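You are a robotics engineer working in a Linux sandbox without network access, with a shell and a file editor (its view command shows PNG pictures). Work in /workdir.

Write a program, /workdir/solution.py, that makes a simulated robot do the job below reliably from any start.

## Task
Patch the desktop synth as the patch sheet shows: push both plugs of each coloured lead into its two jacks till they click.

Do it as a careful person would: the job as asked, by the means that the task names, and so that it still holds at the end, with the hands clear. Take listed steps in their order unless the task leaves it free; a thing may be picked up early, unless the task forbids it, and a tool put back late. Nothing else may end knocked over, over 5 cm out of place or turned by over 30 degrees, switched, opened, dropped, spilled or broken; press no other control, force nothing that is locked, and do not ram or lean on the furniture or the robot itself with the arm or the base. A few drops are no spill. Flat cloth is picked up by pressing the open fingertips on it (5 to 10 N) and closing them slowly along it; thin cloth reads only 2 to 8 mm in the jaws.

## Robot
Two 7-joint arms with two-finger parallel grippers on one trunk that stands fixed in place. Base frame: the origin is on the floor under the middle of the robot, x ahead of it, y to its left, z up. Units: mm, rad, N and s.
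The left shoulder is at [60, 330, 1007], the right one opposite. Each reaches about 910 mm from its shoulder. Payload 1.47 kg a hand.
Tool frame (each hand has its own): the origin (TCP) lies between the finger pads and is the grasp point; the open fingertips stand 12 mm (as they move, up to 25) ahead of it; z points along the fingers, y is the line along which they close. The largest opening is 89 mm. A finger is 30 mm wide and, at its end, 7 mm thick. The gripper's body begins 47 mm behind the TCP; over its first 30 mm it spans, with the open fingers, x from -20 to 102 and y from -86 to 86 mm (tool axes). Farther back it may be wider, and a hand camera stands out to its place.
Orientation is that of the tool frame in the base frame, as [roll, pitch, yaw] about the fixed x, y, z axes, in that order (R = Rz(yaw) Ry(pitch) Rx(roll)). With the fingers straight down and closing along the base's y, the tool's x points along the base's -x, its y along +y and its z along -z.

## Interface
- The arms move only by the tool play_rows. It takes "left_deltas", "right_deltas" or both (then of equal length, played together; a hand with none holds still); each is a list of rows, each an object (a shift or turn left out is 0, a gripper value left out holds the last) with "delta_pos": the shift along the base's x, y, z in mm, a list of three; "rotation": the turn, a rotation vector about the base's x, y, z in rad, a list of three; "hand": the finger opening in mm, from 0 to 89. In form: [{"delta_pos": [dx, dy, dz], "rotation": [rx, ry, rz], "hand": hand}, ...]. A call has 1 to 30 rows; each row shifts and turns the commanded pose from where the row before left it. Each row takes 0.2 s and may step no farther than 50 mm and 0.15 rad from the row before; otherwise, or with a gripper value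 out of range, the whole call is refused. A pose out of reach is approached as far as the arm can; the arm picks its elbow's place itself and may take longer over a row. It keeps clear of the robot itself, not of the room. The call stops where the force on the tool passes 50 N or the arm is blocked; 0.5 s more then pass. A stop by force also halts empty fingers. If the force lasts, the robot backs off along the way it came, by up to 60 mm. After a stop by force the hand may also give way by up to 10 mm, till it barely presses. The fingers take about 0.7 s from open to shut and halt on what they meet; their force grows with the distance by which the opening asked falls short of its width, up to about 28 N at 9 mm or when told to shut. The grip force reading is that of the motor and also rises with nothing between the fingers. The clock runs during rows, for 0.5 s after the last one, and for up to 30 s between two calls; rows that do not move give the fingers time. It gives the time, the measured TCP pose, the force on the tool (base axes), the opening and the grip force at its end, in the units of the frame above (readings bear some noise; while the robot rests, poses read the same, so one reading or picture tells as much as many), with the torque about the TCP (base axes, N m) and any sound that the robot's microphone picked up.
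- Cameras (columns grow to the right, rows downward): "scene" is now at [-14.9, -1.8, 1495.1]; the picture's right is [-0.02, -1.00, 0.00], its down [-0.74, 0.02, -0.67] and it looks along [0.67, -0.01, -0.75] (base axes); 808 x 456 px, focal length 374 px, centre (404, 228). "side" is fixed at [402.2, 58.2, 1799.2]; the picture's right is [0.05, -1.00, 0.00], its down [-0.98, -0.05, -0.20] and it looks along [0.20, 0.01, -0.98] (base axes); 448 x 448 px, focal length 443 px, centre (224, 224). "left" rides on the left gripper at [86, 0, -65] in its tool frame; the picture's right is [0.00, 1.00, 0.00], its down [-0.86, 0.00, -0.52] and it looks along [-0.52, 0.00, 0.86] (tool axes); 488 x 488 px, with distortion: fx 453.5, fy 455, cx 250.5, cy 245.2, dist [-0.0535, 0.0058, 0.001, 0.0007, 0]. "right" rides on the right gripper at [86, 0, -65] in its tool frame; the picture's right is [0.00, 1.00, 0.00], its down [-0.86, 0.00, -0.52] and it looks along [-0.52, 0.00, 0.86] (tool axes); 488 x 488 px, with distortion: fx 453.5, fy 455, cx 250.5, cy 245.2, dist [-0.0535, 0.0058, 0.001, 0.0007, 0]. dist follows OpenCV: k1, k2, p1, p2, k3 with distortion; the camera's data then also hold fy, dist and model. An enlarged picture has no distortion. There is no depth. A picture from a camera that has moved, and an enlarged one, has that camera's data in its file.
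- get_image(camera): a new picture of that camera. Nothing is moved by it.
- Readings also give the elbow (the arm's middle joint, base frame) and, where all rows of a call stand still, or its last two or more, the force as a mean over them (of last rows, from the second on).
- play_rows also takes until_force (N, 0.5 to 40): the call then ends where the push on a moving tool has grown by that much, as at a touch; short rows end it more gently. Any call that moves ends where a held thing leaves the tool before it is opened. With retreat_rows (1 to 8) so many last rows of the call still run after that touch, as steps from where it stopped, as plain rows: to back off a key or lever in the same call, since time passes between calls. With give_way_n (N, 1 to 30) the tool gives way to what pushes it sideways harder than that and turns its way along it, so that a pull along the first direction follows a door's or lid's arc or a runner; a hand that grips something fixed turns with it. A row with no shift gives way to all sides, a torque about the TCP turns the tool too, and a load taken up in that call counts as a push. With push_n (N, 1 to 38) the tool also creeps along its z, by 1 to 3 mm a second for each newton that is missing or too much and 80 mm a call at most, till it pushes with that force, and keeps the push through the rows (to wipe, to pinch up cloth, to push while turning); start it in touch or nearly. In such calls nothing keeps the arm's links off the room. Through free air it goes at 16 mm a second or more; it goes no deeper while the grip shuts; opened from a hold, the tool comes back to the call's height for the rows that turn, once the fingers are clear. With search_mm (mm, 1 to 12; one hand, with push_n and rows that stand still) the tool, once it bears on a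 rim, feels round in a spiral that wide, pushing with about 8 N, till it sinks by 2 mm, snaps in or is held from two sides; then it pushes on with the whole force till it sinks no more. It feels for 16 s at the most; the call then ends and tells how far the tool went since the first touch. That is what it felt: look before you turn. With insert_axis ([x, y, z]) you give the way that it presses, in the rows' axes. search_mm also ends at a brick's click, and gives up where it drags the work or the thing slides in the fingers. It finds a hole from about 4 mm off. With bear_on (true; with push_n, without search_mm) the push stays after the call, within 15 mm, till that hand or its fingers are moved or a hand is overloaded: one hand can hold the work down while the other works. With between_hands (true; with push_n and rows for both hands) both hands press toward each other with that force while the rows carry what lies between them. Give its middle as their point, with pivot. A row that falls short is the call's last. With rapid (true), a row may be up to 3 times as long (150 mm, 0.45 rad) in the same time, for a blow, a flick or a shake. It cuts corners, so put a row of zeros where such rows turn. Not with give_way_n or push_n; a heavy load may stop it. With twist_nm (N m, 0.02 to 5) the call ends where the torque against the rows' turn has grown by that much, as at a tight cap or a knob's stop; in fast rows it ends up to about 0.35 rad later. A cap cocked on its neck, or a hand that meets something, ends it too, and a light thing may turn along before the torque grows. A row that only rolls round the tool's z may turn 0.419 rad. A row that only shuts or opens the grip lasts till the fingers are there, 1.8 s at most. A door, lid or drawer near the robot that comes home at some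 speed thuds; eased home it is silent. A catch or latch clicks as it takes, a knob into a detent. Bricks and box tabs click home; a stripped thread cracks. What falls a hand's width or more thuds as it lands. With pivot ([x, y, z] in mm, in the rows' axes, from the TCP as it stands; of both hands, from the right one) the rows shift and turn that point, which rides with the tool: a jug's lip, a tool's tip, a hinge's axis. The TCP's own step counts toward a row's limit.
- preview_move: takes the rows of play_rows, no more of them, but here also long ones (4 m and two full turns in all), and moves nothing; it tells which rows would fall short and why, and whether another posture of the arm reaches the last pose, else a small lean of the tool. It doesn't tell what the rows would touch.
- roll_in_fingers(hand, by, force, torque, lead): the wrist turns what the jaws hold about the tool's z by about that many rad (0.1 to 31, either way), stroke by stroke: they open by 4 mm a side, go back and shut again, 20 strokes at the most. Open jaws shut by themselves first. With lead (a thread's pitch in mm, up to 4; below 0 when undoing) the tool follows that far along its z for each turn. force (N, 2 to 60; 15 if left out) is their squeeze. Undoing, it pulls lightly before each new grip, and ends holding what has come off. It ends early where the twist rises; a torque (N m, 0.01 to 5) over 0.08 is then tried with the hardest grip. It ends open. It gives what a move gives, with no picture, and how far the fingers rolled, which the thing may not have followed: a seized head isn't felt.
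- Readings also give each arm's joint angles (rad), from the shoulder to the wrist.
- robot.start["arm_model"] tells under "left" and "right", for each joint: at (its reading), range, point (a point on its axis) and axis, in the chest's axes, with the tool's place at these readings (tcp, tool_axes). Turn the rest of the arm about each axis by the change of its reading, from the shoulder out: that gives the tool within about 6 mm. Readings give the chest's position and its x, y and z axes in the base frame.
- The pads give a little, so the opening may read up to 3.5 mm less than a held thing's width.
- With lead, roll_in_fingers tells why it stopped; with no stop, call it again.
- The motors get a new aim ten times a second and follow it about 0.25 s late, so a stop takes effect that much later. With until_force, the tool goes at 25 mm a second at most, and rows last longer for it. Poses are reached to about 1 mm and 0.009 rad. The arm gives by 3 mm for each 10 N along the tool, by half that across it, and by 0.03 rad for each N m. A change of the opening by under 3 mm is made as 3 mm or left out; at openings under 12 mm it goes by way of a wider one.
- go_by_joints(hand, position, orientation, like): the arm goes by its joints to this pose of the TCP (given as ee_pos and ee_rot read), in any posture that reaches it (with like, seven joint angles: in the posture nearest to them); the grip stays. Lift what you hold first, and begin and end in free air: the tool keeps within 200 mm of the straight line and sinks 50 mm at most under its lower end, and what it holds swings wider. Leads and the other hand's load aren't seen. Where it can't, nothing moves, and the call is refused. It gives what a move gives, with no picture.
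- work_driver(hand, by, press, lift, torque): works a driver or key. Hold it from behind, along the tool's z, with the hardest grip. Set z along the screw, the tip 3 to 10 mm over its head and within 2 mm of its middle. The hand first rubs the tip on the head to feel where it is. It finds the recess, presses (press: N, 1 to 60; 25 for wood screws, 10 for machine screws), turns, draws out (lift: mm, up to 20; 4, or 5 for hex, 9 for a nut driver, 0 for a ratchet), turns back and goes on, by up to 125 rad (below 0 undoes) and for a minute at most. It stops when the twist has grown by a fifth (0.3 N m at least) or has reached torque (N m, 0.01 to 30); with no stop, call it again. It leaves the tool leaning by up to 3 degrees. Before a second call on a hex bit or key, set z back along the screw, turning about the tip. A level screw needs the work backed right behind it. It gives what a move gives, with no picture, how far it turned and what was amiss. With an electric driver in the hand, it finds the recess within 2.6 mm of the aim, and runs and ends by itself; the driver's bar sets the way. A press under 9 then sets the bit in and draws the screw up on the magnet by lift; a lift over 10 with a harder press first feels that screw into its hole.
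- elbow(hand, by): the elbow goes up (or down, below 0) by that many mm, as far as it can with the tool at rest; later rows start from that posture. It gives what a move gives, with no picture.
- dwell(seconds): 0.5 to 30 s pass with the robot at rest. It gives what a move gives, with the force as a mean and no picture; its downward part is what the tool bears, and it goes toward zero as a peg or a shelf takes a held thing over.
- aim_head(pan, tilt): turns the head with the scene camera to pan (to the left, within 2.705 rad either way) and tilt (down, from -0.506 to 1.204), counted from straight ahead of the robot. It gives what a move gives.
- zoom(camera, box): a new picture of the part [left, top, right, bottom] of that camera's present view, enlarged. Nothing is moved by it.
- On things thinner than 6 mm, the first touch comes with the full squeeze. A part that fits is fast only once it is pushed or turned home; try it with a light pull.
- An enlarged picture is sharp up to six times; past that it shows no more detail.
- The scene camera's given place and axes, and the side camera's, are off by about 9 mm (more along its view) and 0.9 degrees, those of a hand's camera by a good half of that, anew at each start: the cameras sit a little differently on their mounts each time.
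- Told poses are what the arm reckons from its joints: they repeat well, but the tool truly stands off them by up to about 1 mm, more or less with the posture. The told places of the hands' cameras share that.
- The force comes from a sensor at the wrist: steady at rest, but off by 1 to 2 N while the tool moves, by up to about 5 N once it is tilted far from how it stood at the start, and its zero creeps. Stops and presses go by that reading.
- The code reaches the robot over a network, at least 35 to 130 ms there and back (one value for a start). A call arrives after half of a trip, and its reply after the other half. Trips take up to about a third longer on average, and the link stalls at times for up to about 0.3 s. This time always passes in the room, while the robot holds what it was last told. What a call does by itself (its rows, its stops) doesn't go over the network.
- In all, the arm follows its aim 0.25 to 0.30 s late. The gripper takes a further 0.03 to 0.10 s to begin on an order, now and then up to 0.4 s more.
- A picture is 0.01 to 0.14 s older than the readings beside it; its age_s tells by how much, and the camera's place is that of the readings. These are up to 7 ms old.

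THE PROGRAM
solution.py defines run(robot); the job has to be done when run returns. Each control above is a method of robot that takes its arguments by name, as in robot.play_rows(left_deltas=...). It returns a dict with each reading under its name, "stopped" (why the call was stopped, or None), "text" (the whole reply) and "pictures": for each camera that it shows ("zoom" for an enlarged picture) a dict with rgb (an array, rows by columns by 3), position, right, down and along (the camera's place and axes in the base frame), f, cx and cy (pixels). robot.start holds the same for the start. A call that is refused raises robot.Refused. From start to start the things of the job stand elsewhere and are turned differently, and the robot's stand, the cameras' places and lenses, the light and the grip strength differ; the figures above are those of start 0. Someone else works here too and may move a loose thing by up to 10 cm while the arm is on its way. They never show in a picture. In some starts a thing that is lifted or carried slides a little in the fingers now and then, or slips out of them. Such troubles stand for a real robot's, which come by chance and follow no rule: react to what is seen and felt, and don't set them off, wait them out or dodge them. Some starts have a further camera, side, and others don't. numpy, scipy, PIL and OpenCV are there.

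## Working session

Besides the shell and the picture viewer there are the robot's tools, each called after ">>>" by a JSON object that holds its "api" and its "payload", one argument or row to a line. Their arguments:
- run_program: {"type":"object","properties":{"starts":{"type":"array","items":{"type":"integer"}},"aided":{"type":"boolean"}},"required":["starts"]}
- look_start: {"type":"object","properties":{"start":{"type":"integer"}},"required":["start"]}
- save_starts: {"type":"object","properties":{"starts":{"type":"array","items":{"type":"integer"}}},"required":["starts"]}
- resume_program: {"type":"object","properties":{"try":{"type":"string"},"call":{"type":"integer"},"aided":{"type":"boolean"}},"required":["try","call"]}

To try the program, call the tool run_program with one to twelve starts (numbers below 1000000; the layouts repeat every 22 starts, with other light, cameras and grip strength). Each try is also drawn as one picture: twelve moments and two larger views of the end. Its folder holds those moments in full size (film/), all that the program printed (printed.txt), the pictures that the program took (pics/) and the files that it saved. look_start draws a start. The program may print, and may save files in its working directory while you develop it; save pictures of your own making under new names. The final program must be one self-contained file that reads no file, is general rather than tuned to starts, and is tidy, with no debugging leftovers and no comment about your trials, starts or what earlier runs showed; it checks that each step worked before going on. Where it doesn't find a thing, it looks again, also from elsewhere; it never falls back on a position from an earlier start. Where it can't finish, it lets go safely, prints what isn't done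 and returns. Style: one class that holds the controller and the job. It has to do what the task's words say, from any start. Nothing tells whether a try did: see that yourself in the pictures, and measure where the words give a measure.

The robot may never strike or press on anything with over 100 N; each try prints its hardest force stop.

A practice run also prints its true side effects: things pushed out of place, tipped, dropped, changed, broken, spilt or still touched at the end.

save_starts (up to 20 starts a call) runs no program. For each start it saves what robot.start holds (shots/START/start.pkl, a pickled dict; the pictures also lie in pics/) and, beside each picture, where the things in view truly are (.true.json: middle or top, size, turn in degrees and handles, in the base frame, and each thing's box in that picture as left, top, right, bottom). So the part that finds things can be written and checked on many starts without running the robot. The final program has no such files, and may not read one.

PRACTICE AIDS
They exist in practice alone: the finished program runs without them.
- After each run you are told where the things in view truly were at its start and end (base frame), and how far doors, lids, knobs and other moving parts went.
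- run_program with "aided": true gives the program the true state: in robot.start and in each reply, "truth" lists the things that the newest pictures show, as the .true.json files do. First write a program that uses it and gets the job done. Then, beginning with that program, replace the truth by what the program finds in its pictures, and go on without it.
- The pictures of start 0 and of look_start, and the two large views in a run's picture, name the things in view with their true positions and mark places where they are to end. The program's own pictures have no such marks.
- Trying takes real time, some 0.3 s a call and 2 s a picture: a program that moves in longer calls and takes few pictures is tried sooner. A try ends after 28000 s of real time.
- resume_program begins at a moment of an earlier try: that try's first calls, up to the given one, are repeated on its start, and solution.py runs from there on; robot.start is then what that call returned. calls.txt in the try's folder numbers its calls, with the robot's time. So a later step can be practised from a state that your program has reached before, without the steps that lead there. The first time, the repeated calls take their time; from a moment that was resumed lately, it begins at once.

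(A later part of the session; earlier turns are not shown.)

>>> {"api": "run_program", "payload": {
  "starts": [11,12,13,15,16,17,18,19,20,26]
}}

```text
start 11: the program ran to its end; ended at 1672 s after 1110 calls; force stops 0; side effects: none; picture: runs/024_start11/film.png
truly, at the start (base frame, mm): red patch lead middle [764.0, -287.0, 733.0]; red patch plug middle [676.0, -266.0, 737.0], turned -43.0 degrees; red patch plug middle [676.0, -309.0, 737.0], turned 71.0 degrees; orange patch lead middle [761.0, 279.0, 733.0]; orange patch plug middle [683.0, 325.0, 737.0], turned -77.0 degrees; orange patch plug middle [671.0, 282.0, 737.0], turned 9.0 degrees; yellow patch lead middle [549.0, -304.0, 733.0]; yellow patch plug middle [563.0, -214.0, 737.0], turned -146.0 degrees; yellow patch plug middle [519.0, -219.0, 737.0], turned -59.0 degrees; green patch lead middle [580.0, 207.0, 733.0]; green patch plug middle [538.0, 127.0, 737.0], turned 2.0 degrees; green patch plug middle [580.0, 116.0, 737.0], turned 151.0 degrees; blue patch lead middle [742.0, 212.0, 733.0]; blue patch plug middle [655.0, 235.0, 737.0], turned -74.0 degrees; blue patch plug middle [654.0, 192.0, 737.0], turned 72.0 degrees; purple patch lead middle [510.0, -69.0, 733.0]
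truly, at the end (base frame, mm): red patch lead middle [703.0, 65.0, 869.0]; red patch plug middle [704.0, 116.0, 793.0], turned 176.0 degrees; red patch plug middle [656.0, 31.0, 793.0], turned -177.0 degrees; orange patch lead middle [694.0, 108.0, 873.0]; orange patch plug middle [705.0, 74.0, 793.0], turned 10.0 degrees; orange patch plug middle [654.0, 115.0, 793.0], turned -172.0 degrees; yellow patch lead middle [708.0, 73.0, 831.0]; yellow patch plug middle [655.0, 73.0, 793.0], turned -159.0 degrees; yellow patch plug middle [706.0, 32.0, 793.0], turned -161.0 degrees; green patch lead middle [707.0, -97.0, 837.0]; green patch plug middle [707.0, -52.0, 793.0], turned 164.0 degrees; green patch plug middle [658.0, -95.0, 793.0], turned 167.0 degrees; blue patch lead middle [700.0, -68.0, 867.0]; blue patch plug middle [657.0, -11.0, 793.0], turned -170.0 degrees; blue patch plug middle [709.0, -136.0, 793.0], turned -164.0 degrees; purple patch lead middle [713.0, -154.0, 830.0]
All leads are patched.

start 12: the program ran to its end; ended at 3548 s after 2187 calls; force stops 1, the hardest at 50 N; side effects: ws synth tipped; ws synth on the floor; ws orange lead a on the floor; ws orange lead b on the floor; ws yellow lead a on the floor; ws yellow lead b on the floor; picture: runs/024_start12/film.png
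truly, at the start (base frame, mm): red patch lead middle [758.0, -318.0, 733.0]; red patch plug middle [668.0, -305.0, 737.0], turned -37.0 degrees; red patch plug middle [673.0, -349.0, 737.0], turned 77.0 degrees; orange patch lead middle [680.0, 295.0, 733.0]; orange patch plug middle [591.0, 280.0, 737.0], turned -38.0 degrees; orange patch plug middle [608.0, 240.0, 737.0], turned 49.0 degrees; yellow patch lead middle [540.0, -335.0, 733.0]; yellow patch plug middle [567.0, -248.0, 737.0], turned -154.0 degrees; yellow patch plug middle [523.0, -246.0, 737.0], turned -68.0 degrees; green patch lead middle [526.0, 165.0, 733.0]; green patch plug middle [524.0, 75.0, 737.0], turned 29.0 degrees; green patch plug middle [567.0, 85.0, 737.0], turned 177.0 degrees; blue patch lead middle [738.0, 170.0, 733.0]; blue patch plug middle [650.0, 192.0, 737.0], turned -75.0 degrees; blue patch plug middle [650.0, 148.0, 737.0], turned 75.0 degrees; purple patch lead middle [536.0, -120.0, 733.0]
truly, at the end (base frame, mm): red patch lead middle [592.0, -45.0, 737.0]; red patch plug middle [545.0, -18.0, 737.0], turned -7.0 degrees; red patch plug middle [614.0, -119.0, 737.0], turned -41.0 degrees; orange patch lead middle [451.0, 712.0, 8.0]; orange patch plug middle [432.0, 775.0, 37.0], turned -21.0 degrees; orange patch plug middle [427.0, 713.0, 55.0], turned -122.0 degrees; yellow patch lead middle [422.0, 750.0, 15.0]; yellow patch plug middle [400.0, 744.0, 58.0], turned -155.0 degrees; yellow patch plug middle [402.0, 805.0, 37.0], turned 178.0 degrees; green patch lead middle [323.0, 874.0, 7.0]; green patch plug middle [343.0, 865.0, 37.0], turned -113.0 degrees; green patch plug middle [282.0, 864.0, 59.0], turned -112.0 degrees; blue patch lead middle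 [569.0, 773.0, 6.0]; blue patch plug middle [458.0, 791.0, 10.0], turned 109.0 degrees; blue patch plug middle [595.0, 870.0, 7.0], turned 7.0 degrees; purple patch lead middle [272.0, 921.0, 11.0]
Not plugged in: red (front row), red (back row), blue (front row), blue (back row).

start 13: the program ran to its end; ended at 1826 s after 1172 calls; force stops 0; side effects: none; picture: runs/024_start13/film.png
truly, at the start (base frame, mm): red patch lead middle [787.0, -242.0, 733.0]; red patch plug middle [702.0, -209.0, 737.0], turned -50.0 degrees; red patch plug middle [697.0, -253.0, 737.0], turned 63.0 degrees; orange patch lead middle [785.0, 368.0, 733.0]; orange patch plug middle [694.0, 374.0, 737.0], turned -51.0 degrees; orange patch plug middle [702.0, 331.0, 737.0], turned 36.0 degrees; yellow patch lead middle [569.0, -295.0, 733.0]; yellow patch plug middle [578.0, -205.0, 737.0], turned -144.0 degrees; yellow patch plug middle [535.0, -211.0, 737.0], turned -57.0 degrees; green patch lead middle [523.0, 292.0, 733.0]; green patch plug middle [522.0, 202.0, 737.0], turned 29.0 degrees; green patch plug middle [565.0, 212.0, 737.0], turned 178.0 degrees; blue patch lead middle [738.0, 270.0, 733.0]; blue patch plug middle [650.0, 292.0, 737.0], turned -75.0 degrees; blue patch plug middle [650.0, 248.0, 737.0], turned 75.0 degrees; purple patch lead middle [509.0, 25.0, 733.0]
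truly, at the end (base frame, mm): red patch lead middle [698.0, 123.0, 867.0]; red patch plug middle [698.0, 176.0, 793.0], turned 145.0 degrees; red patch plug middle [649.0, 91.0, 793.0], turned -177.0 degrees; orange patch lead middle [688.0, 165.0, 875.0]; orange patch plug middle [699.0, 134.0, 793.0], turned 2.0 degrees; orange patch plug middle [648.0, 175.0, 793.0], turned 173.0 degrees; yellow patch lead middle [700.0, 140.0, 846.0]; yellow patch plug middle [649.0, 133.0, 793.0], turned -158.0 degrees; yellow patch plug middle [699.0, 92.0, 793.0], turned -158.0 degrees; green patch lead middle [706.0, -24.0, 858.0]; green patch plug middle [701.0, 8.0, 793.0], turned 123.0 degrees; green patch plug middle [652.0, -35.0, 793.0], turned 157.0 degrees; blue patch lead middle [689.0, -10.0, 869.0]; blue patch plug middle [650.0, 49.0, 793.0], turned -165.0 degrees; blue patch plug middle [702.0, -76.0, 793.0], turned 168.0 degrees; purple patch lead middle [706.0, -94.0, 835.0]
All leads are patched.

start 15: the program ran to its end; ended at 1733 s after 1132 calls; force stops 0; side effects: none; picture: runs/024_start15/film.png
truly, at the start (base frame, mm): red patch lead middle [721.0, -429.0, 733.0]; red patch plug middle [632.0, -412.0, 737.0], turned -65.0 degrees; red patch plug middle [634.0, -455.0, 737.0], turned 68.0 degrees; orange patch lead middle [714.0, 173.0, 733.0]; orange patch plug middle [626.0, 196.0, 737.0], turned -62.0 degrees; orange patch plug middle [625.0, 152.0, 737.0], turned 25.0 degrees; yellow patch lead middle [578.0, -406.0, 733.0]; yellow patch plug middle [565.0, -316.0, 737.0], turned -114.0 degrees; yellow patch plug middle [525.0, -332.0, 737.0], turned -68.0 degrees; green patch lead middle [544.0, 52.0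, 733.0]; green patch plug middle [519.0, -35.0, 737.0], turned 14.0 degrees; green patch plug middle [563.0, -36.0, 737.0], turned 162.0 degrees; blue patch lead middle [809.0, 82.0, 733.0]; blue patch plug middle [723.0, 113.0, 737.0], turned -79.0 degrees; blue patch plug middle [719.0, 69.0, 737.0], turned 67.0 degrees; purple patch lead middle [571.0, -310.0, 733.0]
truly, at the end (base frame, mm): red patch lead middle [713.0, -90.0, 870.0]; red patch plug middle [672.0, -127.0, 793.0], turned 171.0 degrees; red patch plug middle [719.0, -42.0, 793.0], turned -39.0 degrees; orange patch lead middle [698.0, -65.0, 880.0]; orange patch plug middle [720.0, -84.0, 793.0], turned 47.0 degrees; orange patch plug middle [669.0, -43.0, 793.0], turned 165.0 degrees; yellow patch lead middle [731.0, -84.0, 833.0]; yellow patch plug middle [670.0, -85.0, 793.0], turned -168.0 degrees; yellow patch plug middle [722.0, -126.0, 793.0], turned -139.0 degrees; green patch lead middle [727.0, -256.0, 834.0]; green patch plug middle [724.0, -210.0, 793.0], turned 155.0 degrees; green patch plug middle [676.0, -253.0, 793.0], turned -179.0 degrees; blue patch lead middle [718.0, -224.0, 867.0]; blue patch plug middle [673.0, -169.0, 793.0], turned -172.0 degrees; blue patch plug middle [727.0, -294.0, 793.0], turned -147.0 degrees; purple patch lead middle [730.0, -312.0, 835.0]
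All leads are patched.

start 16: the program ran to its end; ended at 1972 s after 1235 calls; force stops 0; side effects: none; picture: runs/024_start16/film.png
truly, at the start (base frame, mm): red patch lead middle [747.0, -284.0, 733.0]; red patch plug middle [659.0, -262.0, 737.0], turned -43.0 degrees; red patch plug middle [659.0, -305.0, 737.0], turned 70.0 degrees; orange patch lead middle [743.0, 348.0, 733.0]; orange patch plug middle [654.0, 328.0, 737.0], turned -17.0 degrees; orange patch plug middle [674.0, 289.0, 737.0], turned 55.0 degrees; yellow patch lead middle [536.0, -315.0, 733.0]; yellow patch plug middle [580.0, -235.0, 737.0], turned -166.0 degrees; yellow patch plug middle [537.0, -224.0, 737.0], turned -79.0 degrees; green patch lead middle [539.0, 251.0, 733.0]; green patch plug middle [528.0, 161.0, 737.0], turned 23.0 degrees; green patch plug middle [571.0, 166.0, 737.0], turned 171.0 degrees; blue patch lead middle [749.0, 220.0, 733.0]; blue patch plug middle [660.0, 235.0, 737.0], turned -69.0 degrees; blue patch plug middle [663.0, 191.0, 737.0], turned 77.0 degrees; purple patch lead middle [526.0, -16.0, 733.0]
truly, at the end (base frame, mm): red patch lead middle [702.0, 61.0, 867.0]; red patch plug middle [702.0, 114.0, 793.0], turned 170.0 degrees; red patch plug middle [652.0, 30.0, 793.0], turned 161.0 degrees; orange patch lead middle [695.0, 106.0, 872.0]; orange patch plug middle [702.0, 72.0, 793.0], turned 8.0 degrees; orange patch plug middle [652.0, 114.0, 793.0], turned 178.0 degrees; yellow patch lead middle [706.0, 67.0, 825.0]; yellow patch plug middle [652.0, 72.0, 793.0], turned -160.0 degrees; yellow patch plug middle [702.0, 30.0, 793.0], turned -158.0 degrees; green patch lead middle [701.0, -101.0,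 840.0]; green patch plug middle [652.0, -96.0, 793.0], turned -55.0 degrees; green patch plug middle [702.0, -54.0, 793.0], turned -48.0 degrees; blue patch lead middle [679.0, -77.0, 870.0]; blue patch plug middle [702.0, -138.0, 793.0], turned 40.0 degrees; blue patch plug middle [652.0, -12.0, 793.0], turned -179.0 degrees; purple patch lead middle [704.0, -156.0, 831.0]
All leads are patched.

start 17: the program ran to its end; ended at 2175 s after 1471 calls; force stops 0; side effects: none; picture: runs/024_start17/film.png
truly, at the start (base frame, mm): red patch lead middle [735.0, -327.0, 733.0]; red patch plug middle [647.0, -305.0, 737.0], turned -43.0 degrees; red patch plug middle [647.0, -349.0, 737.0], turned 71.0 degrees; orange patch lead middle [707.0, 267.0, 733.0]; orange patch plug middle [620.0, 293.0, 737.0], turned -64.0 degrees; orange patch plug middle [618.0, 249.0, 737.0], turned 24.0 degrees; yellow patch lead middle [534.0, -318.0, 733.0]; yellow patch plug middle [554.0, -229.0, 737.0], turned -151.0 degrees; yellow patch plug middle [510.0, -230.0, 737.0], turned -64.0 degrees; green patch lead middle [550.0, 213.0, 733.0]; green patch plug middle [515.0, 130.0, 737.0], turned 7.0 degrees; green patch plug middle [558.0, 123.0, 737.0], turned 156.0 degrees; blue patch lead middle [758.0, 130.0, 733.0]; blue patch plug middle [686.0, 185.0, 737.0], turned -95.0 degrees; blue patch plug middle [668.0, 144.0, 737.0], turned 33.0 degrees; purple patch lead middle [542.0, -104.0, 733.0]
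truly, at the end (base frame, mm): red patch lead middle [664.0, 14.0, 868.0]; red patch plug middle [660.0, 65.0, 793.0], turned 179.0 degrees; red patch plug middle [620.0, -23.0, 793.0], turned 173.0 degrees; orange patch lead middle [652.0, 54.0, 875.0]; orange patch plug middle [665.0, 24.0, 793.0], turned 26.0 degrees; orange patch plug middle [611.0, 60.0, 793.0], turned 168.0 degrees; yellow patch lead middle [676.0, 12.0, 839.0]; yellow patch plug middle [615.0, 18.0, 793.0], turned -155.0 degrees; yellow patch plug middle [669.0, -18.0, 793.0], turned -129.0 degrees; green patch lead middle [689.0, -145.0, 851.0]; green patch plug middle [679.0, -102.0, 793.0], turned 167.0 degrees; green patch plug middle [634.0, -149.0, 793.0], turned 164.0 degrees; blue patch lead middle [606.0, -73.0, 797.0]; blue patch plug middle [583.0, -143.0, 737.0], turned 15.0 degrees; blue patch plug middle [624.0, -65.0, 793.0], turned -114.0 degrees; purple patch lead middle [694.0, -203.0, 834.0]
Not plugged in: blue (back row).

start 18: the program ran to its end; ended at 1688 s after 1095 calls; force stops 0; side effects: none; picture: runs/024_start18/film.png
truly, at the start (base frame, mm): red patch lead middle [836.0, -207.0, 733.0]; red patch plug middle [748.0, -225.0, 737.0], turned 95.0 degrees; red patch plug middle [767.0, -265.0, 737.0], turned 50.0 degrees; orange patch lead middle [827.0, 391.0, 733.0]; orange patch plug middle [742.0, 361.0, 737.0], turned -17.0 degrees; orange patch plug middle [766.0, 324.0, 737.0], turned 76.0 degrees; yellow patch lead middle [576.0, -201.0, 733.0]; yellow patch plug middle [593.0, -112.0, 737.0], turned -139.0 degrees; yellow patch plug middle [549.0, -115.0, 737.0], turned -28.0 degrees; green patch lead middle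 [539.0, 251.0, 733.0]; green patch plug middle [523.0, 162.0, 737.0], turned 20.0 degrees; green patch plug middle [567.0, 165.0, 737.0], turned 168.0 degrees; blue patch lead middle [708.0, 292.0, 733.0]; blue patch plug middle [618.0, 300.0, 737.0], turned -59.0 degrees; blue patch plug middle [625.0, 256.0, 737.0], turned 77.0 degrees; purple patch lead middle [566.0, -77.0, 733.0]
truly, at the end (base frame, mm): red patch lead middle [705.0, 133.0, 875.0]; red patch plug middle [673.0, 86.0, 793.0], turned -174.0 degrees; red patch plug middle [719.0, 173.0, 793.0], turned 47.0 degrees; orange patch lead middle [702.0, 156.0, 877.0]; orange patch plug middle [721.0, 131.0, 793.0], turned 2.0 degrees; orange patch plug middle [669.0, 171.0, 793.0], turned -162.0 degrees; yellow patch lead middle [722.0, 136.0, 847.0]; yellow patch plug middle [671.0, 128.0, 793.0], turned -164.0 degrees; yellow patch plug middle [723.0, 89.0, 793.0], turned -158.0 degrees; green patch lead middle [724.0, -33.0, 821.0]; green patch plug middle [726.0, 5.0, 793.0], turned 130.0 degrees; green patch plug middle [678.0, -39.0, 793.0], turned 167.0 degrees; blue patch lead middle [721.0, -11.0, 866.0]; blue patch plug middle [674.0, 44.0, 793.0], turned 168.0 degrees; blue patch plug middle [730.0, -79.0, 793.0], turned -162.0 degrees; purple patch lead middle [731.0, -99.0, 846.0]
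All leads are patched.

start 19: the program ran to its end; ended at 1658 s after 1069 calls; force stops 0; side effects: none; picture: runs/024_start19/film.png
truly, at the start (base frame, mm): red patch lead middle [744.0, -359.0, 733.0]; red patch plug middle [668.0, -309.0, 737.0], turned -63.0 degrees; red patch plug middle [653.0, -350.0, 737.0], turned 51.0 degrees; orange patch lead middle [846.0, 225.0, 733.0]; orange patch plug middle [764.0, 263.0, 737.0], turned -59.0 degrees; orange patch plug middle [756.0, 219.0, 737.0], turned 43.0 degrees; yellow patch lead middle [567.0, -393.0, 733.0]; yellow patch plug middle [588.0, -304.0, 737.0], turned -150.0 degrees; yellow patch plug middle [544.0, -305.0, 737.0], turned -64.0 degrees; green patch lead middle [588.0, 167.0, 733.0]; green patch plug middle [537.0, 92.0, 737.0], turned 2.0 degrees; green patch plug middle [578.0, 77.0, 737.0], turned 116.0 degrees; blue patch lead middle [712.0, 212.0, 733.0]; blue patch plug middle [623.0, 235.0, 737.0], turned -71.0 degrees; blue patch plug middle [633.0, 192.0, 737.0], turned 85.0 degrees; purple patch lead middle [598.0, -127.0, 733.0]
truly, at the end (base frame, mm): red patch lead middle [733.0, 25.0, 870.0]; red patch plug middle [736.0, 75.0, 793.0], turned 170.0 degrees; red patch plug middle [687.0, -10.0, 793.0], turned -168.0 degrees; orange patch lead middle [728.0, 67.0, 873.0]; orange patch plug middle [736.0, 33.0, 793.0], turned 9.0 degrees; orange patch plug middle [686.0, 74.0, 793.0], turned 141.0 degrees; yellow patch lead middle [736.0, 38.0, 846.0]; yellow patch plug middle [686.0, 32.0, 793.0], turned -161.0 degrees; yellow patch plug middle [737.0, -9.0, 793.0], turned -135.0 degrees; green patch lead middle [747.0, -132.0, 849.0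]; green patch plug middle [738.0, -93.0, 793.0], turned 162.0 degrees; green patch plug middle [689.0, -136.0, 793.0], turned 160.0 degrees; blue patch lead middle [737.0, -114.0, 862.0]; blue patch plug middle [688.0, -52.0, 793.0], turned 169.0 degrees; blue patch plug middle [740.0, -177.0, 793.0], turned 176.0 degrees; purple patch lead middle [746.0, -194.0, 833.0]
All leads are patched.

start 20: the program ran to its end; ended at 4195 s after 2826 calls; force stops 1, the hardest at 50 N; side effects: ws orange lead a on the floor; ws orange lead b on the floor; ws blue lead a on the floor; ws blue lead b on the floor; picture: runs/024_start20/film.png
truly, at the start (base frame, mm): red patch lead middle [732.0, -365.0, 733.0]; red patch plug middle [642.0, -357.0, 737.0], turned -34.0 degrees; red patch plug middle [649.0, -400.0, 737.0], turned 80.0 degrees; orange patch lead middle [789.0, 221.0, 733.0]; orange patch plug middle [701.0, 243.0, 737.0], turned -61.0 degrees; orange patch plug middle [701.0, 199.0, 737.0], turned 25.0 degrees; yellow patch lead middle [524.0, -377.0, 733.0]; yellow patch plug middle [548.0, -290.0, 737.0], turned -153.0 degrees; yellow patch plug middle [504.0, -289.0, 737.0], turned -66.0 degrees; green patch lead middle [556.0, 158.0, 733.0]; green patch plug middle [532.0, 71.0, 737.0], turned 15.0 degrees; green patch plug middle [576.0, 70.0, 737.0], turned 163.0 degrees; blue patch lead middle [795.0, 125.0, 733.0]; blue patch plug middle [706.0, 145.0, 737.0], turned -72.0 degrees; blue patch plug middle [707.0, 101.0, 737.0], turned 74.0 degrees; purple patch lead middle [525.0, -142.0, 733.0]
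truly, at the end (base frame, mm): red patch lead middle [593.0, -127.0, 855.0]; red patch plug middle [536.0, -105.0, 793.0], turned -128.0 degrees; red patch plug middle [585.0, -190.0, 793.0], turned -135.0 degrees; orange patch lead middle [405.0, -39.0, 41.0]; orange patch plug middle [423.0, -2.0, 7.0], turned -79.0 degrees; orange patch plug middle [483.0, -53.0, 7.0], turned -65.0 degrees; yellow patch lead middle [569.0, -122.0, 847.0]; yellow patch plug middle [548.0, -170.0, 793.0], turned -99.0 degrees; yellow patch plug middle [609.0, -147.0, 793.0], turned -76.0 degrees; green patch lead middle [718.0, -167.0, 824.0]; green patch plug middle [750.0, -88.0, 749.0], turned 139.0 degrees; green patch plug middle [694.0, -252.0, 794.0], turned -132.0 degrees; blue patch lead middle [213.0, 127.0, 14.0]; blue patch plug middle [144.0, 218.0, 7.0], turned 176.0 degrees; blue patch plug middle [344.0, 139.0, 7.0], turned -76.0 degrees; purple patch lead middle [768.0, -232.0, 835.0]
Not plugged in: orange (front row), orange (back row), blue (front row), blue (back row), pink (front row).

start 26: the program ran to its end; ended at 1662 s after 1077 calls; force stops 0; side effects: none; picture: runs/024_start26/film.png
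truly, at the start (base frame, mm): red patch lead middle [730.0, -240.0, 733.0]; red patch plug middle [646.0, -204.0, 737.0], turned -52.0 degrees; red patch plug middle [639.0, -248.0, 737.0], turned 61.0 degrees; orange patch lead middle [699.0, 384.0, 733.0]; orange patch plug middle [608.0, 381.0, 737.0], turned -45.0 degrees; orange patch plug middle [620.0, 339.0, 737.0], turned 41.0 degrees; yellow patch lead middle [498.0, -245.0, 733.0]; yellow patch plug middle [565.0, -184.0, 737.0], turned 149.0 degrees; yellow patch plug middle [529.0, -159.0, 737.0], turned 148.0 degrees; green patch lead middle [573.0, 247.0, 733.0]; green patch plug middle [530.0, 167.0, 737.0], turned 2.0 degrees; green patch plug middle [573.0, 156.0, 737.0], turned 150.0 degrees; blue patch lead middle [795.0, 313.0, 733.0]; blue patch plug middle [707.0, 296.0, 737.0], turned -48.0 degrees; blue patch plug middle [725.0, 256.0, 737.0], turned 98.0 degrees; purple patch lead middle [525.0, -76.0, 733.0]
truly, at the end (base frame, mm): red patch lead middle [721.0, 121.0, 870.0]; red patch plug middle [726.0, 171.0, 793.0], turned 147.0 degrees; red patch plug middle [674.0, 88.0, 793.0], turned -166.0 degrees; orange patch lead middle [727.0, 178.0, 844.0]; orange patch plug middle [725.0, 129.0, 793.0], turned 52.0 degrees; orange patch plug middle [676.0, 172.0, 793.0], turned 177.0 degrees; yellow patch lead middle [723.0, 133.0, 834.0]; yellow patch plug middle [675.0, 130.0, 793.0], turned -162.0 degrees; yellow patch plug middle [724.0, 87.0, 793.0], turned -160.0 degrees; green patch lead middle [724.0, -34.0, 859.0]; green patch plug middle [721.0, 3.0, 793.0], turned 123.0 degrees; green patch plug middle [670.0, -38.0, 793.0], turned 158.0 degrees; blue patch lead middle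 [709.0, -16.0, 869.0]; blue patch plug middle [672.0, 46.0, 793.0], turned -178.0 degrees; blue patch plug middle [719.0, -81.0, 793.0], turned 170.0 degrees; purple patch lead middle [725.0, -96.0, 831.0]
All leads are patched.
```

```bash
cd /workdir; for s in 11 12 13 15 16 17 18 19 20 26; do echo "== $s"; grep -h "SETBACK\|REFUSED" runs/024_start$s/log.txt | cut -c1-110 | head -12; done
```

```text
== 11
   70.6 #57 REFUSED [ 0.87  0.41 -0.26  1.91 -1.07  0.73  1.58] [ 1.46  0.65 -0.75  2.39  0.55 -0.65 -0.03]
 1226.1 #811 SETBACK pink 15 the plug is no longer where it was
 1262.2 #840 SETBACK pink 15 the fingers did not close on the plug alone
== 12
 1198.4 #770 SETBACK red 2 the plug has shifted in the fingers
 1262.7 #807 SETBACK red 2 the plug has shifted in the fingers
 1332.6 #844 SETBACK red 2 the plug has shifted in the fingers
 1403.8 #882 SETBACK red 2 the plug has shifted in the fingers
 1680.0 #1065 SETBACK red 2 the plug has shifted in the fingers
 1744.9 #1101 SETBACK red 2 the plug has shifted in the fingers
 1808.4 #1137 SETBACK red 2 the plug has shifted in the fingers
 1880.1 #1175 SETBACK red 2 the plug has shifted in the fingers
 2156.4 #1350 SETBACK red 2 the plug has shifted in the fingers
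 2220.4 #1387 SETBACK red 2 the plug has shifted in the fingers
 2286.7 #1424 SETBACK red 2 the plug has shifted in the fingers
 2358.5 #1462 SETBACK red 2 the plug has shifted in the fingers
== 13
 1685.7 #1064 SETBACK pink 15 the plug did not click
== 15
 1259.5 #811 SETBACK blue 3 the lead caught on something
 1262.3 #814 SETBACK in recover the lead caught on something
 1265.4 #815 SETBACK in recover the lead caught on something
== 16
== 17
 1352.5 #862 SETBACK pink 15 the plug did not click
 1639.7 #1062 SETBACK blue 14 the fingers did not close on the plug alone
 1659.1 #1078 SETBACK blue 14 the plug lies where the fingers cannot take it
 1678.1 #1092 SETBACK blue 14 the plug lies where the fingers cannot take it
 1697.1 #1106 SETBACK blue 14 the plug lies where the fingers cannot take it
 1748.1 #1147 SETBACK blue 14 the plug lies where the fingers cannot take it
 1767.0 #1161 SETBACK blue 14 the plug lies where the fingers cannot take it
 1786.4 #1175 SETBACK blue 14 the plug lies where the fingers cannot take it
 1805.4 #1189 SETBACK blue 14 the plug lies where the fingers cannot take it
 1856.2 #1230 SETBACK blue 14 the plug lies where the fingers cannot take it
 1875.6 #1244 SETBACK blue 14 the plug lies where the fingers cannot take it
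 1895.1 #1258 SETBACK blue 14 the plug lies where the fingers cannot take it
== 18
  203.0 #145 REFUSED [-0.24  0.58  0.6   2.29 -0.45 -0.63  0.08] [ 0.71  0.44 -0.07  1.74 -0.34  0.79  1.18]
  879.3 #575 REFUSED [ 1.24  0.7  -0.85  1.76 -0.69 -0.1   1.26] [-0.57 -0.37 -0.    2.03 -0.    1.47 -0.  ]
== 19
== 20
 1153.5 #754 SETBACK blue 3 the plug has shifted in the fingers
 1304.0 #841 SETBACK in look
 1305.7 #842 SETBACK in look
 1318.4 #850 SETBACK in look
 1395.7 #897 SETBACK orange 0 the plug has shifted in the fingers
 1469.1 #935 SETBACK orange 0 the plug has shifted in the fingers
 1540.1 #973 SETBACK orange 0 the plug has shifted in the fingers
 1611.7 #1011 SETBACK orange 0 the plug has shifted in the fingers
 1738.7 #1096 SETBACK pink 6 the plug lies where the fingers cannot take it
 1774.4 #1120 SETBACK pink 6 the lead caught on something
 1776.2 #1123 SETBACK in recover the lead caught on something
 1777.9 #1124 SETBACK in recover the lead caught on something
== 26
```

View /workdir/runs/024_start12/film.png

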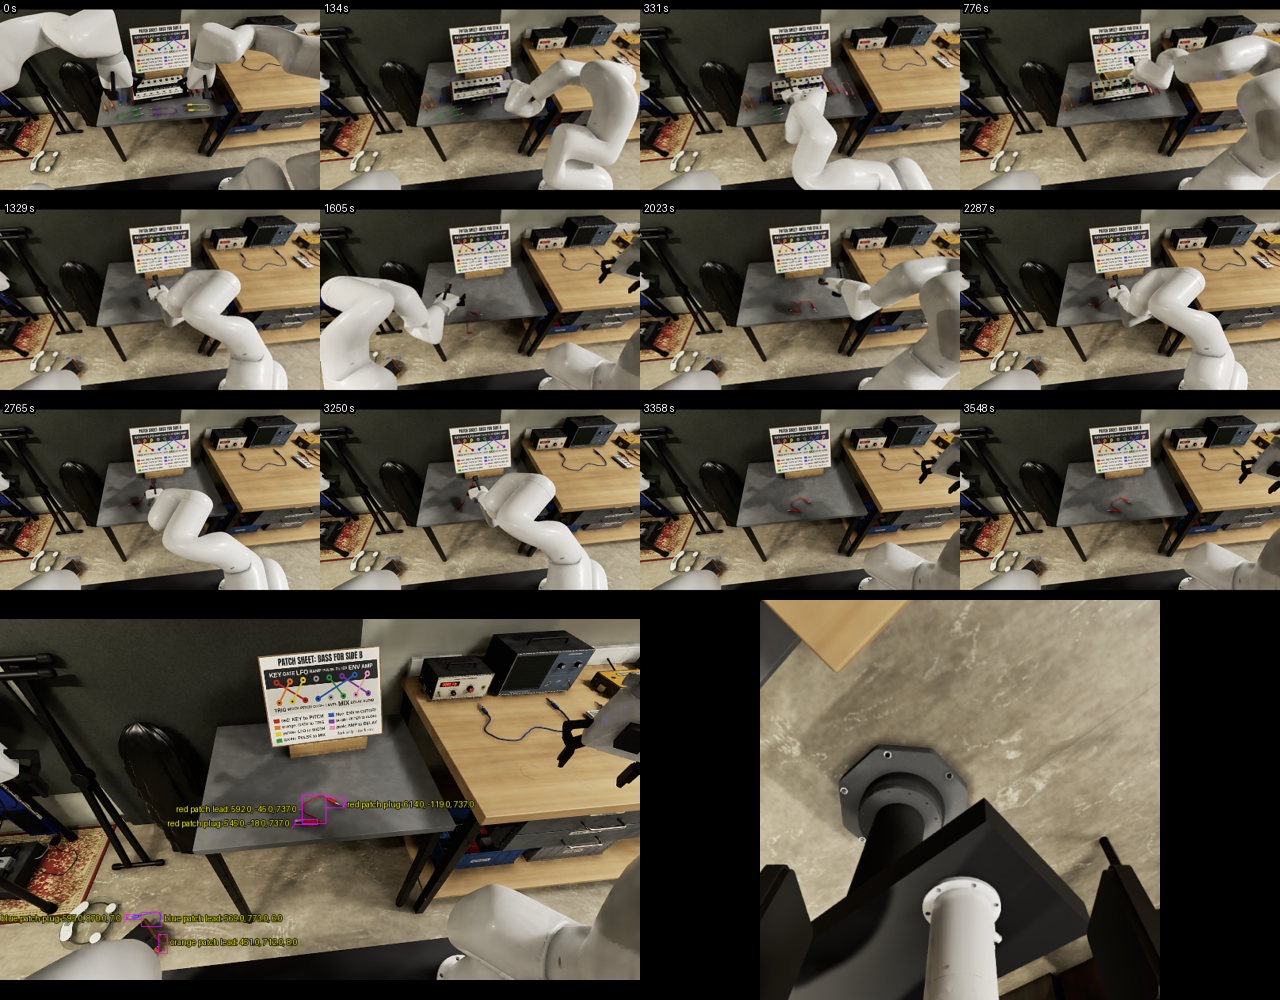

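```bash
cd /workdir && awk '$1>1095 && $1<1175' runs/024_start12/log.txt | sed 's/array//g; s/  */ /g' | grep -v "found\|confirmed" | cut -c1-230; echo ======; awk '$1>1075 && $1<1135' runs/024_start20/log.txt | sed 's/array//g; s/  */ /g' | grep -v "found\|confirmed" | cut -c1-230
```

```text
 1095.5 #700 . l 1 {} off [1.07 0.28 6.5 ] F [-2.5, 0.2, 9.0] q [ 0.74 0.67 -0.38 1.68 -2.12 0.06 2.47] []
 1095.5 #700 press 18.36 [-2.6 -0.3 9.3] 14.1 9
 1096.3 #701 . l 1 {} off [1.75 0.57 5.3 ] F [0.2, -0.4, 6.2] q [ 0.74 0.68 -0.38 1.68 -2.12 0.06 2.47] []
 1096.3 #701 press 14.02 [ 0.1 -0.9 6.5] 14.1 9
 1097.2 #702 . l 1 {} off [1.72 0.74 6.22] F [0.1, -0.5, 7.2] q [ 0.73 0.68 -0.38 1.67 -2.13 0.06 2.47] []
 1097.2 #702 press 12.94 [ 0. -1. 7.5] 14.1 9
 1098.0 #703 . l 1 {} off [1.62 0.94 7.52] F [-3.3, 2.2, 10.1] q [ 0.73 0.68 -0.38 1.68 -2.13 0.06 2.46] []
 1098.0 #703 press 12.74 [-3.4 1.7 10.4] 14.1 9
 1098.8 #704 . l 1 {} off [2.74 0.83 9.02] F [-2.1, 0.3, 10.7] q [ 0.72 0.68 -0.36 1.67 -2.13 0.06 2.48] []
 1098.8 #704 press 12.7 [-2.2 -0.2 11. ] 14.1 9
 1099.7 #705 . l 1 {} off [ 3. 0.89 10.02] F [-2.0, 1.0, 13.0] q [ 0.72 0.68 -0.36 1.68 -2.14 0.07 2.48] []
 1099.7 #705 press 12.26 [-2.1 0.5 13.3] 14.1 9
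 1100.5 #706 . l 1 {} off [ 3.33 0.44 10.82] F [-0.3, 0.7, 12.7] q [ 0.73 0.68 -0.37 1.68 -2.12 0.07 2.47] []
 1100.5 #706 press 11.6 [-0.4 0.2 13. ] 14.1 9
 1101.8 #707 . l 2 {} off [0. 0.1 0.1] F [0.8, -1.1, 0.7] q [ 0.73 0.68 -0.37 1.68 -2.11 0.07 2.46] []
 1101.8 #707 standing grasp 50.93 29.5
 1104.3 #709 . l 4 {} off [-0.02 0.37 -0.26] F [-0.1, 0.0, -0.3] q [ 0.82 0.69 -0.54 1.66 -1.91 -0.05 2.29] []
 1105.5 #710 top grip 7.7
 1106.4 #711 . l 1 {} off [0.32 0.51 2.84] F [-1.2, 0.4, 3.9] q [ 0.81 0.68 -0.51 1.65 -1.94 -0.04 2.32] []
 1106.4 #711 press 11.48 [-1.1 0.4 4.2] 7.7 9
 1107.2 #712 . l 1 {} off [0.55 0.29 5.84] F [-1.2, 0.7, 6.6] q [ 0.8 0.68 -0.49 1.65 -1.96 -0.02 2.33] []
 1107.2 #712 press 11.53 [-1.1 0.7 6.9] 7.7 9
 1108.0 #713 . l 1 {} off [ 0.88 -0.12 8.74] F [-2.7, 1.2, 10.4] q [ 0.79 0.67 -0.48 1.65 -1.98 -0.01 2.35] []
 1108.0 #713 press 11.48 [-2.6 1.2 10.7] 7.7 9
 1108.8 #714 . l 1 {} off [ 1.76 -0.68 11.04] F [-2.1, 0.9, 13.1] q [ 0.79 0.68 -0.48 1.66 -1.97 -0.01 2.34] []
 1108.8 #714 press 10.78 [-2. 0.9 13.4] 7.7 9
 1109.6 #715 . l 1 {} off [ 2.35 -0.95 13.74] F [-3.4, 1.5, 16.0] q [ 0.79 0.68 -0.48 1.66 -1.97 -0.01 2.35] []
 1109.6 #715 press 10.48 [-3.3 1.5 16.3] 7.7 9
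 1110.5 #716 . l 1 {} off [ 3.14 -1.5 16.24] F [-3.0, 0.5, 18.0] q [ 0.79 0.68 -0.48 1.66 -1.96 -0.01 2.33] []
 1110.5 #716 press 9.93 [-2.9 0.5 18.3] 7.7 9
 1111.2 #717 . l 1 {} off [ 3.21 -1.25 10.44] F [0.0, -0.7, 11.1] q [ 0.77 0.69 -0.46 1.65 -1.99 0. 2.36] []
 1111.2 #717 press 1.08 [ 0.1 -0.7 11.4] 7.7 9
 1112.0 #718 NOTE l 1 {} off [ 3.08 -1.14 11.94] F [-0.7, -0.2, 13.2] q [ 0.76 0.69 -0.44 1.65 -2.02 0.01 2.37] ['heard: snap']
 1112.0 #718 press -0.4 [-0.6 -0.2 13.5] 7.7 10
 1112.9 #719 . l 1 {} off [ 3.16 -1.08 14.44] F [-0.8, 0.2, 15.8] q [ 0.75 0.68 -0.43 1.65 -2.03 0.01 2.38] []
 1112.9 #719 press -0.37 [-0.7 0.2 16.1] 7.7 10
 1114.1 #720 . l 3 {} off [ 0.1 -0. 0. ] F [-0.1, -0.1, -0.2] q [ 0.75 0.68 -0.43 1.65 -2.01 0.01 2.37] []
 1119.1 #722 . l 17 {'until_force': 4} off [ 1.6 2.58 -11.17] F [0.3, 0.6, -2.6] q [ 0.9 0.54 -0.57 1.82 -1.37 -0.01 1.72] stopped in row 17 (left hand): the force on the tool changed by as much as was asked; the []
 1119.1 #722 leave stopped [-13.08 -16.11 66.5 ] [ 0.3 0.6 -2.6]
 1120.1 #723 . l 2 {} off [0.24 0.52 1.15] F [-0.1, 0.3, 0.0] q [ 0.93 0.58 -0.63 1.79 -1.45 -0.05 1.83] []
 1120.9 #724 . l 1 {'until_force': 4} off [0.05 0.73 0.65] F [0.3, 0.4, -0.1] q [ 0.93 0.58 -0.62 1.79 -1.45 -0.05 1.83] []
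 1122.5 #725 . l 5 {'until_force': 4} off [ 1.09 2.17 -9.68] F [0.1, 0.4, -2.5] q [ 0.89 0.53 -0.55 1.82 -1.34 0. 1.69] stopped in row 5 (left hand): the force on the tool changed by as much as was asked; the c []
 1122.5 #725 leave stopped [-13.58 -16.51 68.01] [ 0.1 0.4 -2.5]
 1123.7 #726 . l 2 {} off [0.01 0.22 0.85] F [-0.3, 0.2, -0.2] q [ 0.94 0.58 -0.63 1.79 -1.46 -0.05 1.84] []
 1124.7 #727 . l 2 {'until_force': 4} off [0.28 0.22 1.03] F [0.6, 0.3, -0.1] q [ 0.98 0.6 -0.69 1.78 -1.58 -0.07 2. ] []
 1126.6 #728 . l 6 {'until_force': 4} off [-0.31 2.37 -7.88] F [0.2, 0.8, -2.3] q [ 0.94 0.54 -0.62 1.82 -1.41 -0.02 1.78] stopped in row 6 (left hand): the force on the tool changed by as much as was asked; the c []
 1126.6 #728 leave stopped [-14.97 -16.31 69.8 ] [ 0.2 0.8 -2.3]
 1127.8 #729 . l 3 {} off [ 0.44 0.23 -0.26] F [0.2, 0.2, -0.4] q [ 0.97 0.59 -0.67 1.79 -1.5 -0.06 1.9 ] []
 1129.0 #730 . l 3 {'until_force': 4} off [-0.08 0.52 0.24] F [0.4, 0.4, -0.6] q [ 0.96 0.58 -0.62 1.79 -1.42 -0.02 1.83] []
 1130.7 #731 . l 5 {'until_force': 4} off [ 0.19 -2.73 -8.98] F [-0.2, 0.5, -2.6] q [ 0.92 0.54 -0.58 1.81 -1.35 0. 1.72] stopped in row 5 (left hand): the force on the tool changed by as much as was asked; the c []
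 1130.7 #731 leave stopped [-14.48 -21.41 68.7 ] [-0.2 0.5 -2.6]
 1131.8 #732 . l 2 {} off [-0.27 -1.6 0.93] F [-0.3, 0.4, -0.5] q [ 0.95 0.58 -0.63 1.79 -1.42 -0.03 1.81] []
 1133.0 #733 . l 3 {'until_force': 4} off [-0.24 -1.77 1.01] F [0.2, 0.0, -0.6] q [ 0.95 0.58 -0.67 1.79 -1.48 -0.07 1.87] []
 1134.8 #734 . l 6 {'until_force': 4} off [ 0.99 3.27 -7.58] F [-0.1, 0.4, -2.7] q [ 0.92 0.54 -0.59 1.82 -1.37 -0.02 1.72] stopped in row 6 (left hand): the force on the tool changed by as much as was asked; the c []
 1134.8 #734 leave stopped [-13.67 -15.41 70.1 ] [-0.1 0.4 -2.7]
 1135.8 #735 . l 2 {} off [0.85 0.77 0.91] F [0.1, 0.4, -0.5] q [ 0.95 0.58 -0.65 1.79 -1.45 -0.07 1.84] []
 1137.4 #736 . l 7 {'until_force': 4} off [ 0.57 1.48 -18.3 ] F [0.2, 0.6, -2.3] q [ 0.91 0.54 -0.6 1.82 -1.37 -0.03 1.72] stopped in row 5 (left hand): the force on the tool changed by as much as was asked; the c []
 1137.4 #736 ==== red 2
 1142.0 #737 NOTE l 0 joints off [-0.33 0.3 0.03] F [0.3, 0.1, -1.0] q [-0.48 -0.36 -0.01 2.03 -0.01 1.47 0.01] ['heard: thud, thud, thud, thud']
 1144.5 #738 . r 0 joints off [0.37 0.07 0.19] F [0.2, -0.7, -1.6] q [ 0.38 -0.24 0.01 2.48 0.02 0.02 -0.02] []
 1146.0 #739 . r 3 {} off [-0.03 0.07 -0. ] F [0.5, -0.3, -0.6] q [ 0.39 -0.25 0. 2.48 0.02 0.02 -0.02] []
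 1147.1 #741 follow 0.08 0.38 [] [0. 0. 0. 0.]
 1149.6 #742 . r 0 joints off [ 0.26 0.24 -0.11] F [0.4, -0.6, -1.0] q [-0.95 0.56 0.68 2.58 -0.33 -0.74 -0.11] []
 1153.0 #745 . r 0 joints off [ 0.03 -0.21 0.85] F [0.6, 0.2, -0.2] q [ 0.21 0.04 -0.15 2.26 -0.93 0.32 0.85] []
 1154.2 #746 . r 3 {} off [-0.2 0.19 -0.46] F [0.3, -0.2, -0.1] q [ 0.21 0.13 -0.18 2.26 -1.12 0.25 1.05] []
 1158.5 #749 . r 0 joints off [ 0.08 -0.47 0.09] F [0.7, -0.3, -0.4] q [ 1.13 0.17 -0.8 2.61 0.77 -0.69 -0.45] []
 1160.2 #750 . r 6 {} off [ 0.15 0.09 -0.53] F [0.3, -0.4, -0.2] q [ 0.84 0.68 -0.58 2.59 0.42 -0.95 0.15] []
 1161.3 #752 plan right direct 1.28 [269.21 -10.88 -51.4 ] [0. 0. 1.] [-8.5 -0. 25.59] 72.0 24.0 False
 1164.4 #753 . r 2 {} off [-0.54 -0.27 0.07] F [0.5, -0.5, -0.7] q [ 0.92 0.5 -0.66 2.63 0.46 -0.85 0.02] []
 1164.4 #753 detour 24.97 2
 1168.5 #754 . r 0 joints off [-0.2 0.24 -0.01] F [1.0, 0.1, -0.9] q [-0.71 -0.36 0.01 2.03 0. 1.47 -0.01] []
 1170.6 #755 . r 0 joints off [0.55 0.91 0.47] F [1.3, 0.2, -0.5] q [-0.02 0.88 0.01 0.8 -0.04 1.77 -0.12] []
 1172.4 #756 . r 6 {} off [ 0.27 0.21 -0.25] F [1.1, 0.2, -0.4] q [-0.02 1.04 0.01 0.89 -0.04 1.53 -0.12] []
 1173.5 #758 close 0.97 1.0 [ 0.05 -0.16 -0.14] [ 0. -0. -0.]
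======
 1075.9 #711 . l 3 {} off [0.07 0.33 0.23] F [0.4, -0.2, 0.3] q [0.23 0.73 0.03 1.54 0.07 0.63 0.23] []
 1077.0 #713 close 0.98 1.0 [ 0.05 0.09 -0.29] [-0. 0. -0.]
 1078.4 #714 . l 3 {} off [-0.04 0.16 0.49] F [0.3, -0.4, 0.6] q [0.24 0.79 0.03 1.54 0.07 0.58 0.23] []
 1080.5 #715 . l 7 {'until_force': 3} off [-0.46 0.88 2.68] F [0.6, -0.2, 0.6] q [0.24 0.82 0.03 1.54 0.07 0.55 0.23] stopped in row 7 (left hand): the force on the tool changed by as much as was asked; the c []
 1081.3 #716 . l 1 {} off [ 0.1 -0.25 0.01] F [0.4, -0.3, 0.4] q [0.24 0.82 0.03 1.54 0.07 0.55 0.23] []
 1081.3 #716 touch 0.96 [ 0.4 -0.3 0.4]
 1082.3 #717 grip 13.9 [-17.63 0. 19.82] -101.97 22.5
 1082.3 #717 lay at [ -7.41 -111.34 -51. ] [-0.43 -0.9 0. ]
 1082.3 #717 carry room 14.48 45
 1089.0 #718 . l 45 {} off [ 2.33 153.17 202.64] F [0.7, -0.4, 0.0] q [ 0.49 0.27 0.1 1.68 -0.17 1.2 1.54] []
 1092.6 #719 . l 45 {} off [ 0.43 -0.43 0.44] F [0.3, -0.4, 0.7] q [ 0.75 0.88 0.08 1.3 -0.29 1.06 2.09] []
 1094.5 #720 . l 6 {'until_force': 3} off [ 0.13 -0.45 2.94] F [0.6, -0.5, 0.5] q [ 0.75 0.9 0.07 1.3 -0.29 1.04 2.09] stopped in row 6 (left hand): the force on the tool changed by as much as was asked; the c []
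 1095.3 #721 . l 1 {} off [-0.1 0.2 -0.2] F [0.4, -0.3, 0.0] q [ 0.75 0.9 0.07 1.3 -0.29 1.04 2.09] []
 1097.7 #723 . l 4 {} off [-0.01 0.17 -0.1 ] F [0.4, -0.4, 0.1] q [ 0.75 0.82 0.08 1.28 -0.28 1.13 2.07] []
 1097.7 #723 ==== blue 3
 1097.7 #723 detour 31.79 2
 1100.8 #724 . l 0 joints off [ 0.35 -0.86 0.14] F [0.5, -0.4, 0.2] q [ 0.26 -0.12 -0.04 1.66 -0.15 1.3 1.04] []
 1102.7 #725 . l 0 joints off [-0.25 -0.76 0.18] F [0.4, -0.7, 0.1] q [-0.41 -0.36 -0.01 2.03 -0.01 1.47 0.01] []
 1105.1 #726 . r 0 joints off [-0.27 0.16 -0.68] F [0.4, -0.3, 0.1] q [ 0.31 -0.34 0.01 2.57 -0.01 0.03 0.02] []
 1106.9 #727 . r 3 {} off [-0.17 -0.04 -0.58] F [0.6, -0.3, 0.1] q [ 0.31 -0.34 0.01 2.57 -0.01 0.02 0.01] []
 1108.0 #729 follow 0.06 0.31 [] [0. 0. 0. 0.]
 1111.3 #730 . r 0 joints off [ 0.06 0.19 -0.62] F [0.6, -0.2, 0.2] q [ 0.02 -0.01 0.37 2.53 2.04 0.28 -1.98] []
 1117.3 #733 . r 0 joints off [-0.64 0.53 0.29] F [0.6, 0.0, 0.4] q [ 0.06 0.01 0.42 2.5 -1.63 0.23 1.53] []
 1120.8 #736 . r 0 joints off [-0.66 0.03 -0.02] F [0.3, 0.0, 0.6] q [ 1.13 0.1 -0.29 2.56 -1.84 0.75 1.99] []
 1121.8 #738 plan right direct 1.8 [ -6.79 -109.34 -51.29] [0. 0. 1.] [-18.01 0. 28.68] 72.0 24.0 False
 1126.5 #739 . r 0 joints off [-0.39 0.28 -0.29] F [0.6, 0.1, 0.9] q [ 0.57 0.5 -0.01 1.71 -0.25 1.16 -0.72] []
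 1127.7 #740 . r 3 {} off [ 0.11 -0.54 -0.3 ] F [0.3, 0.4, 0.8] q [ 0.57 0.56 -0.01 1.74 -0.26 1.06 -0.7 ] []
 1128.8 #742 close 0.98 0.93 [-0.34 0.08 0.13] [-0.01 0. -0. ]
 1130.2 #743 . r 3 {} off [-0.58 -0.31 -0.64] F [0.6, 0.1, 0.8] q [ 0.57 0.62 -0.01 1.75 -0.27 1. -0.68] []
 1132.4 #744 . r 7 {'until_force': 3} off [-0.38 -0.11 2.57] F [0.2, 0.4, 1.1] q [ 0.57 0.64 -0.01 1.75 -0.28 0.97 -0.68] stopped in row 7 (right hand): the force on the tool changed by as much as was asked; the []
 1133.2 #745 . r 1 {} off [ 0.1 0. -0.2] F [0.5, 0.3, 0.5] q [ 0.57 0.64 -0.01 1.75 -0.28 0.98 -0.68] []
 1133.2 #745 touch 0.57 [0.5 0.3 0.5]
 1134.2 #746 grip 13.9 [-17.66 0. 29.18] -71.95 16.5
 1134.2 #746 staging 1.7 70 [ 0.42 -0.01 -0.91] [-0.76 -0.55 -0.35]
 1134.2 #746 carry room 53.66 36
```

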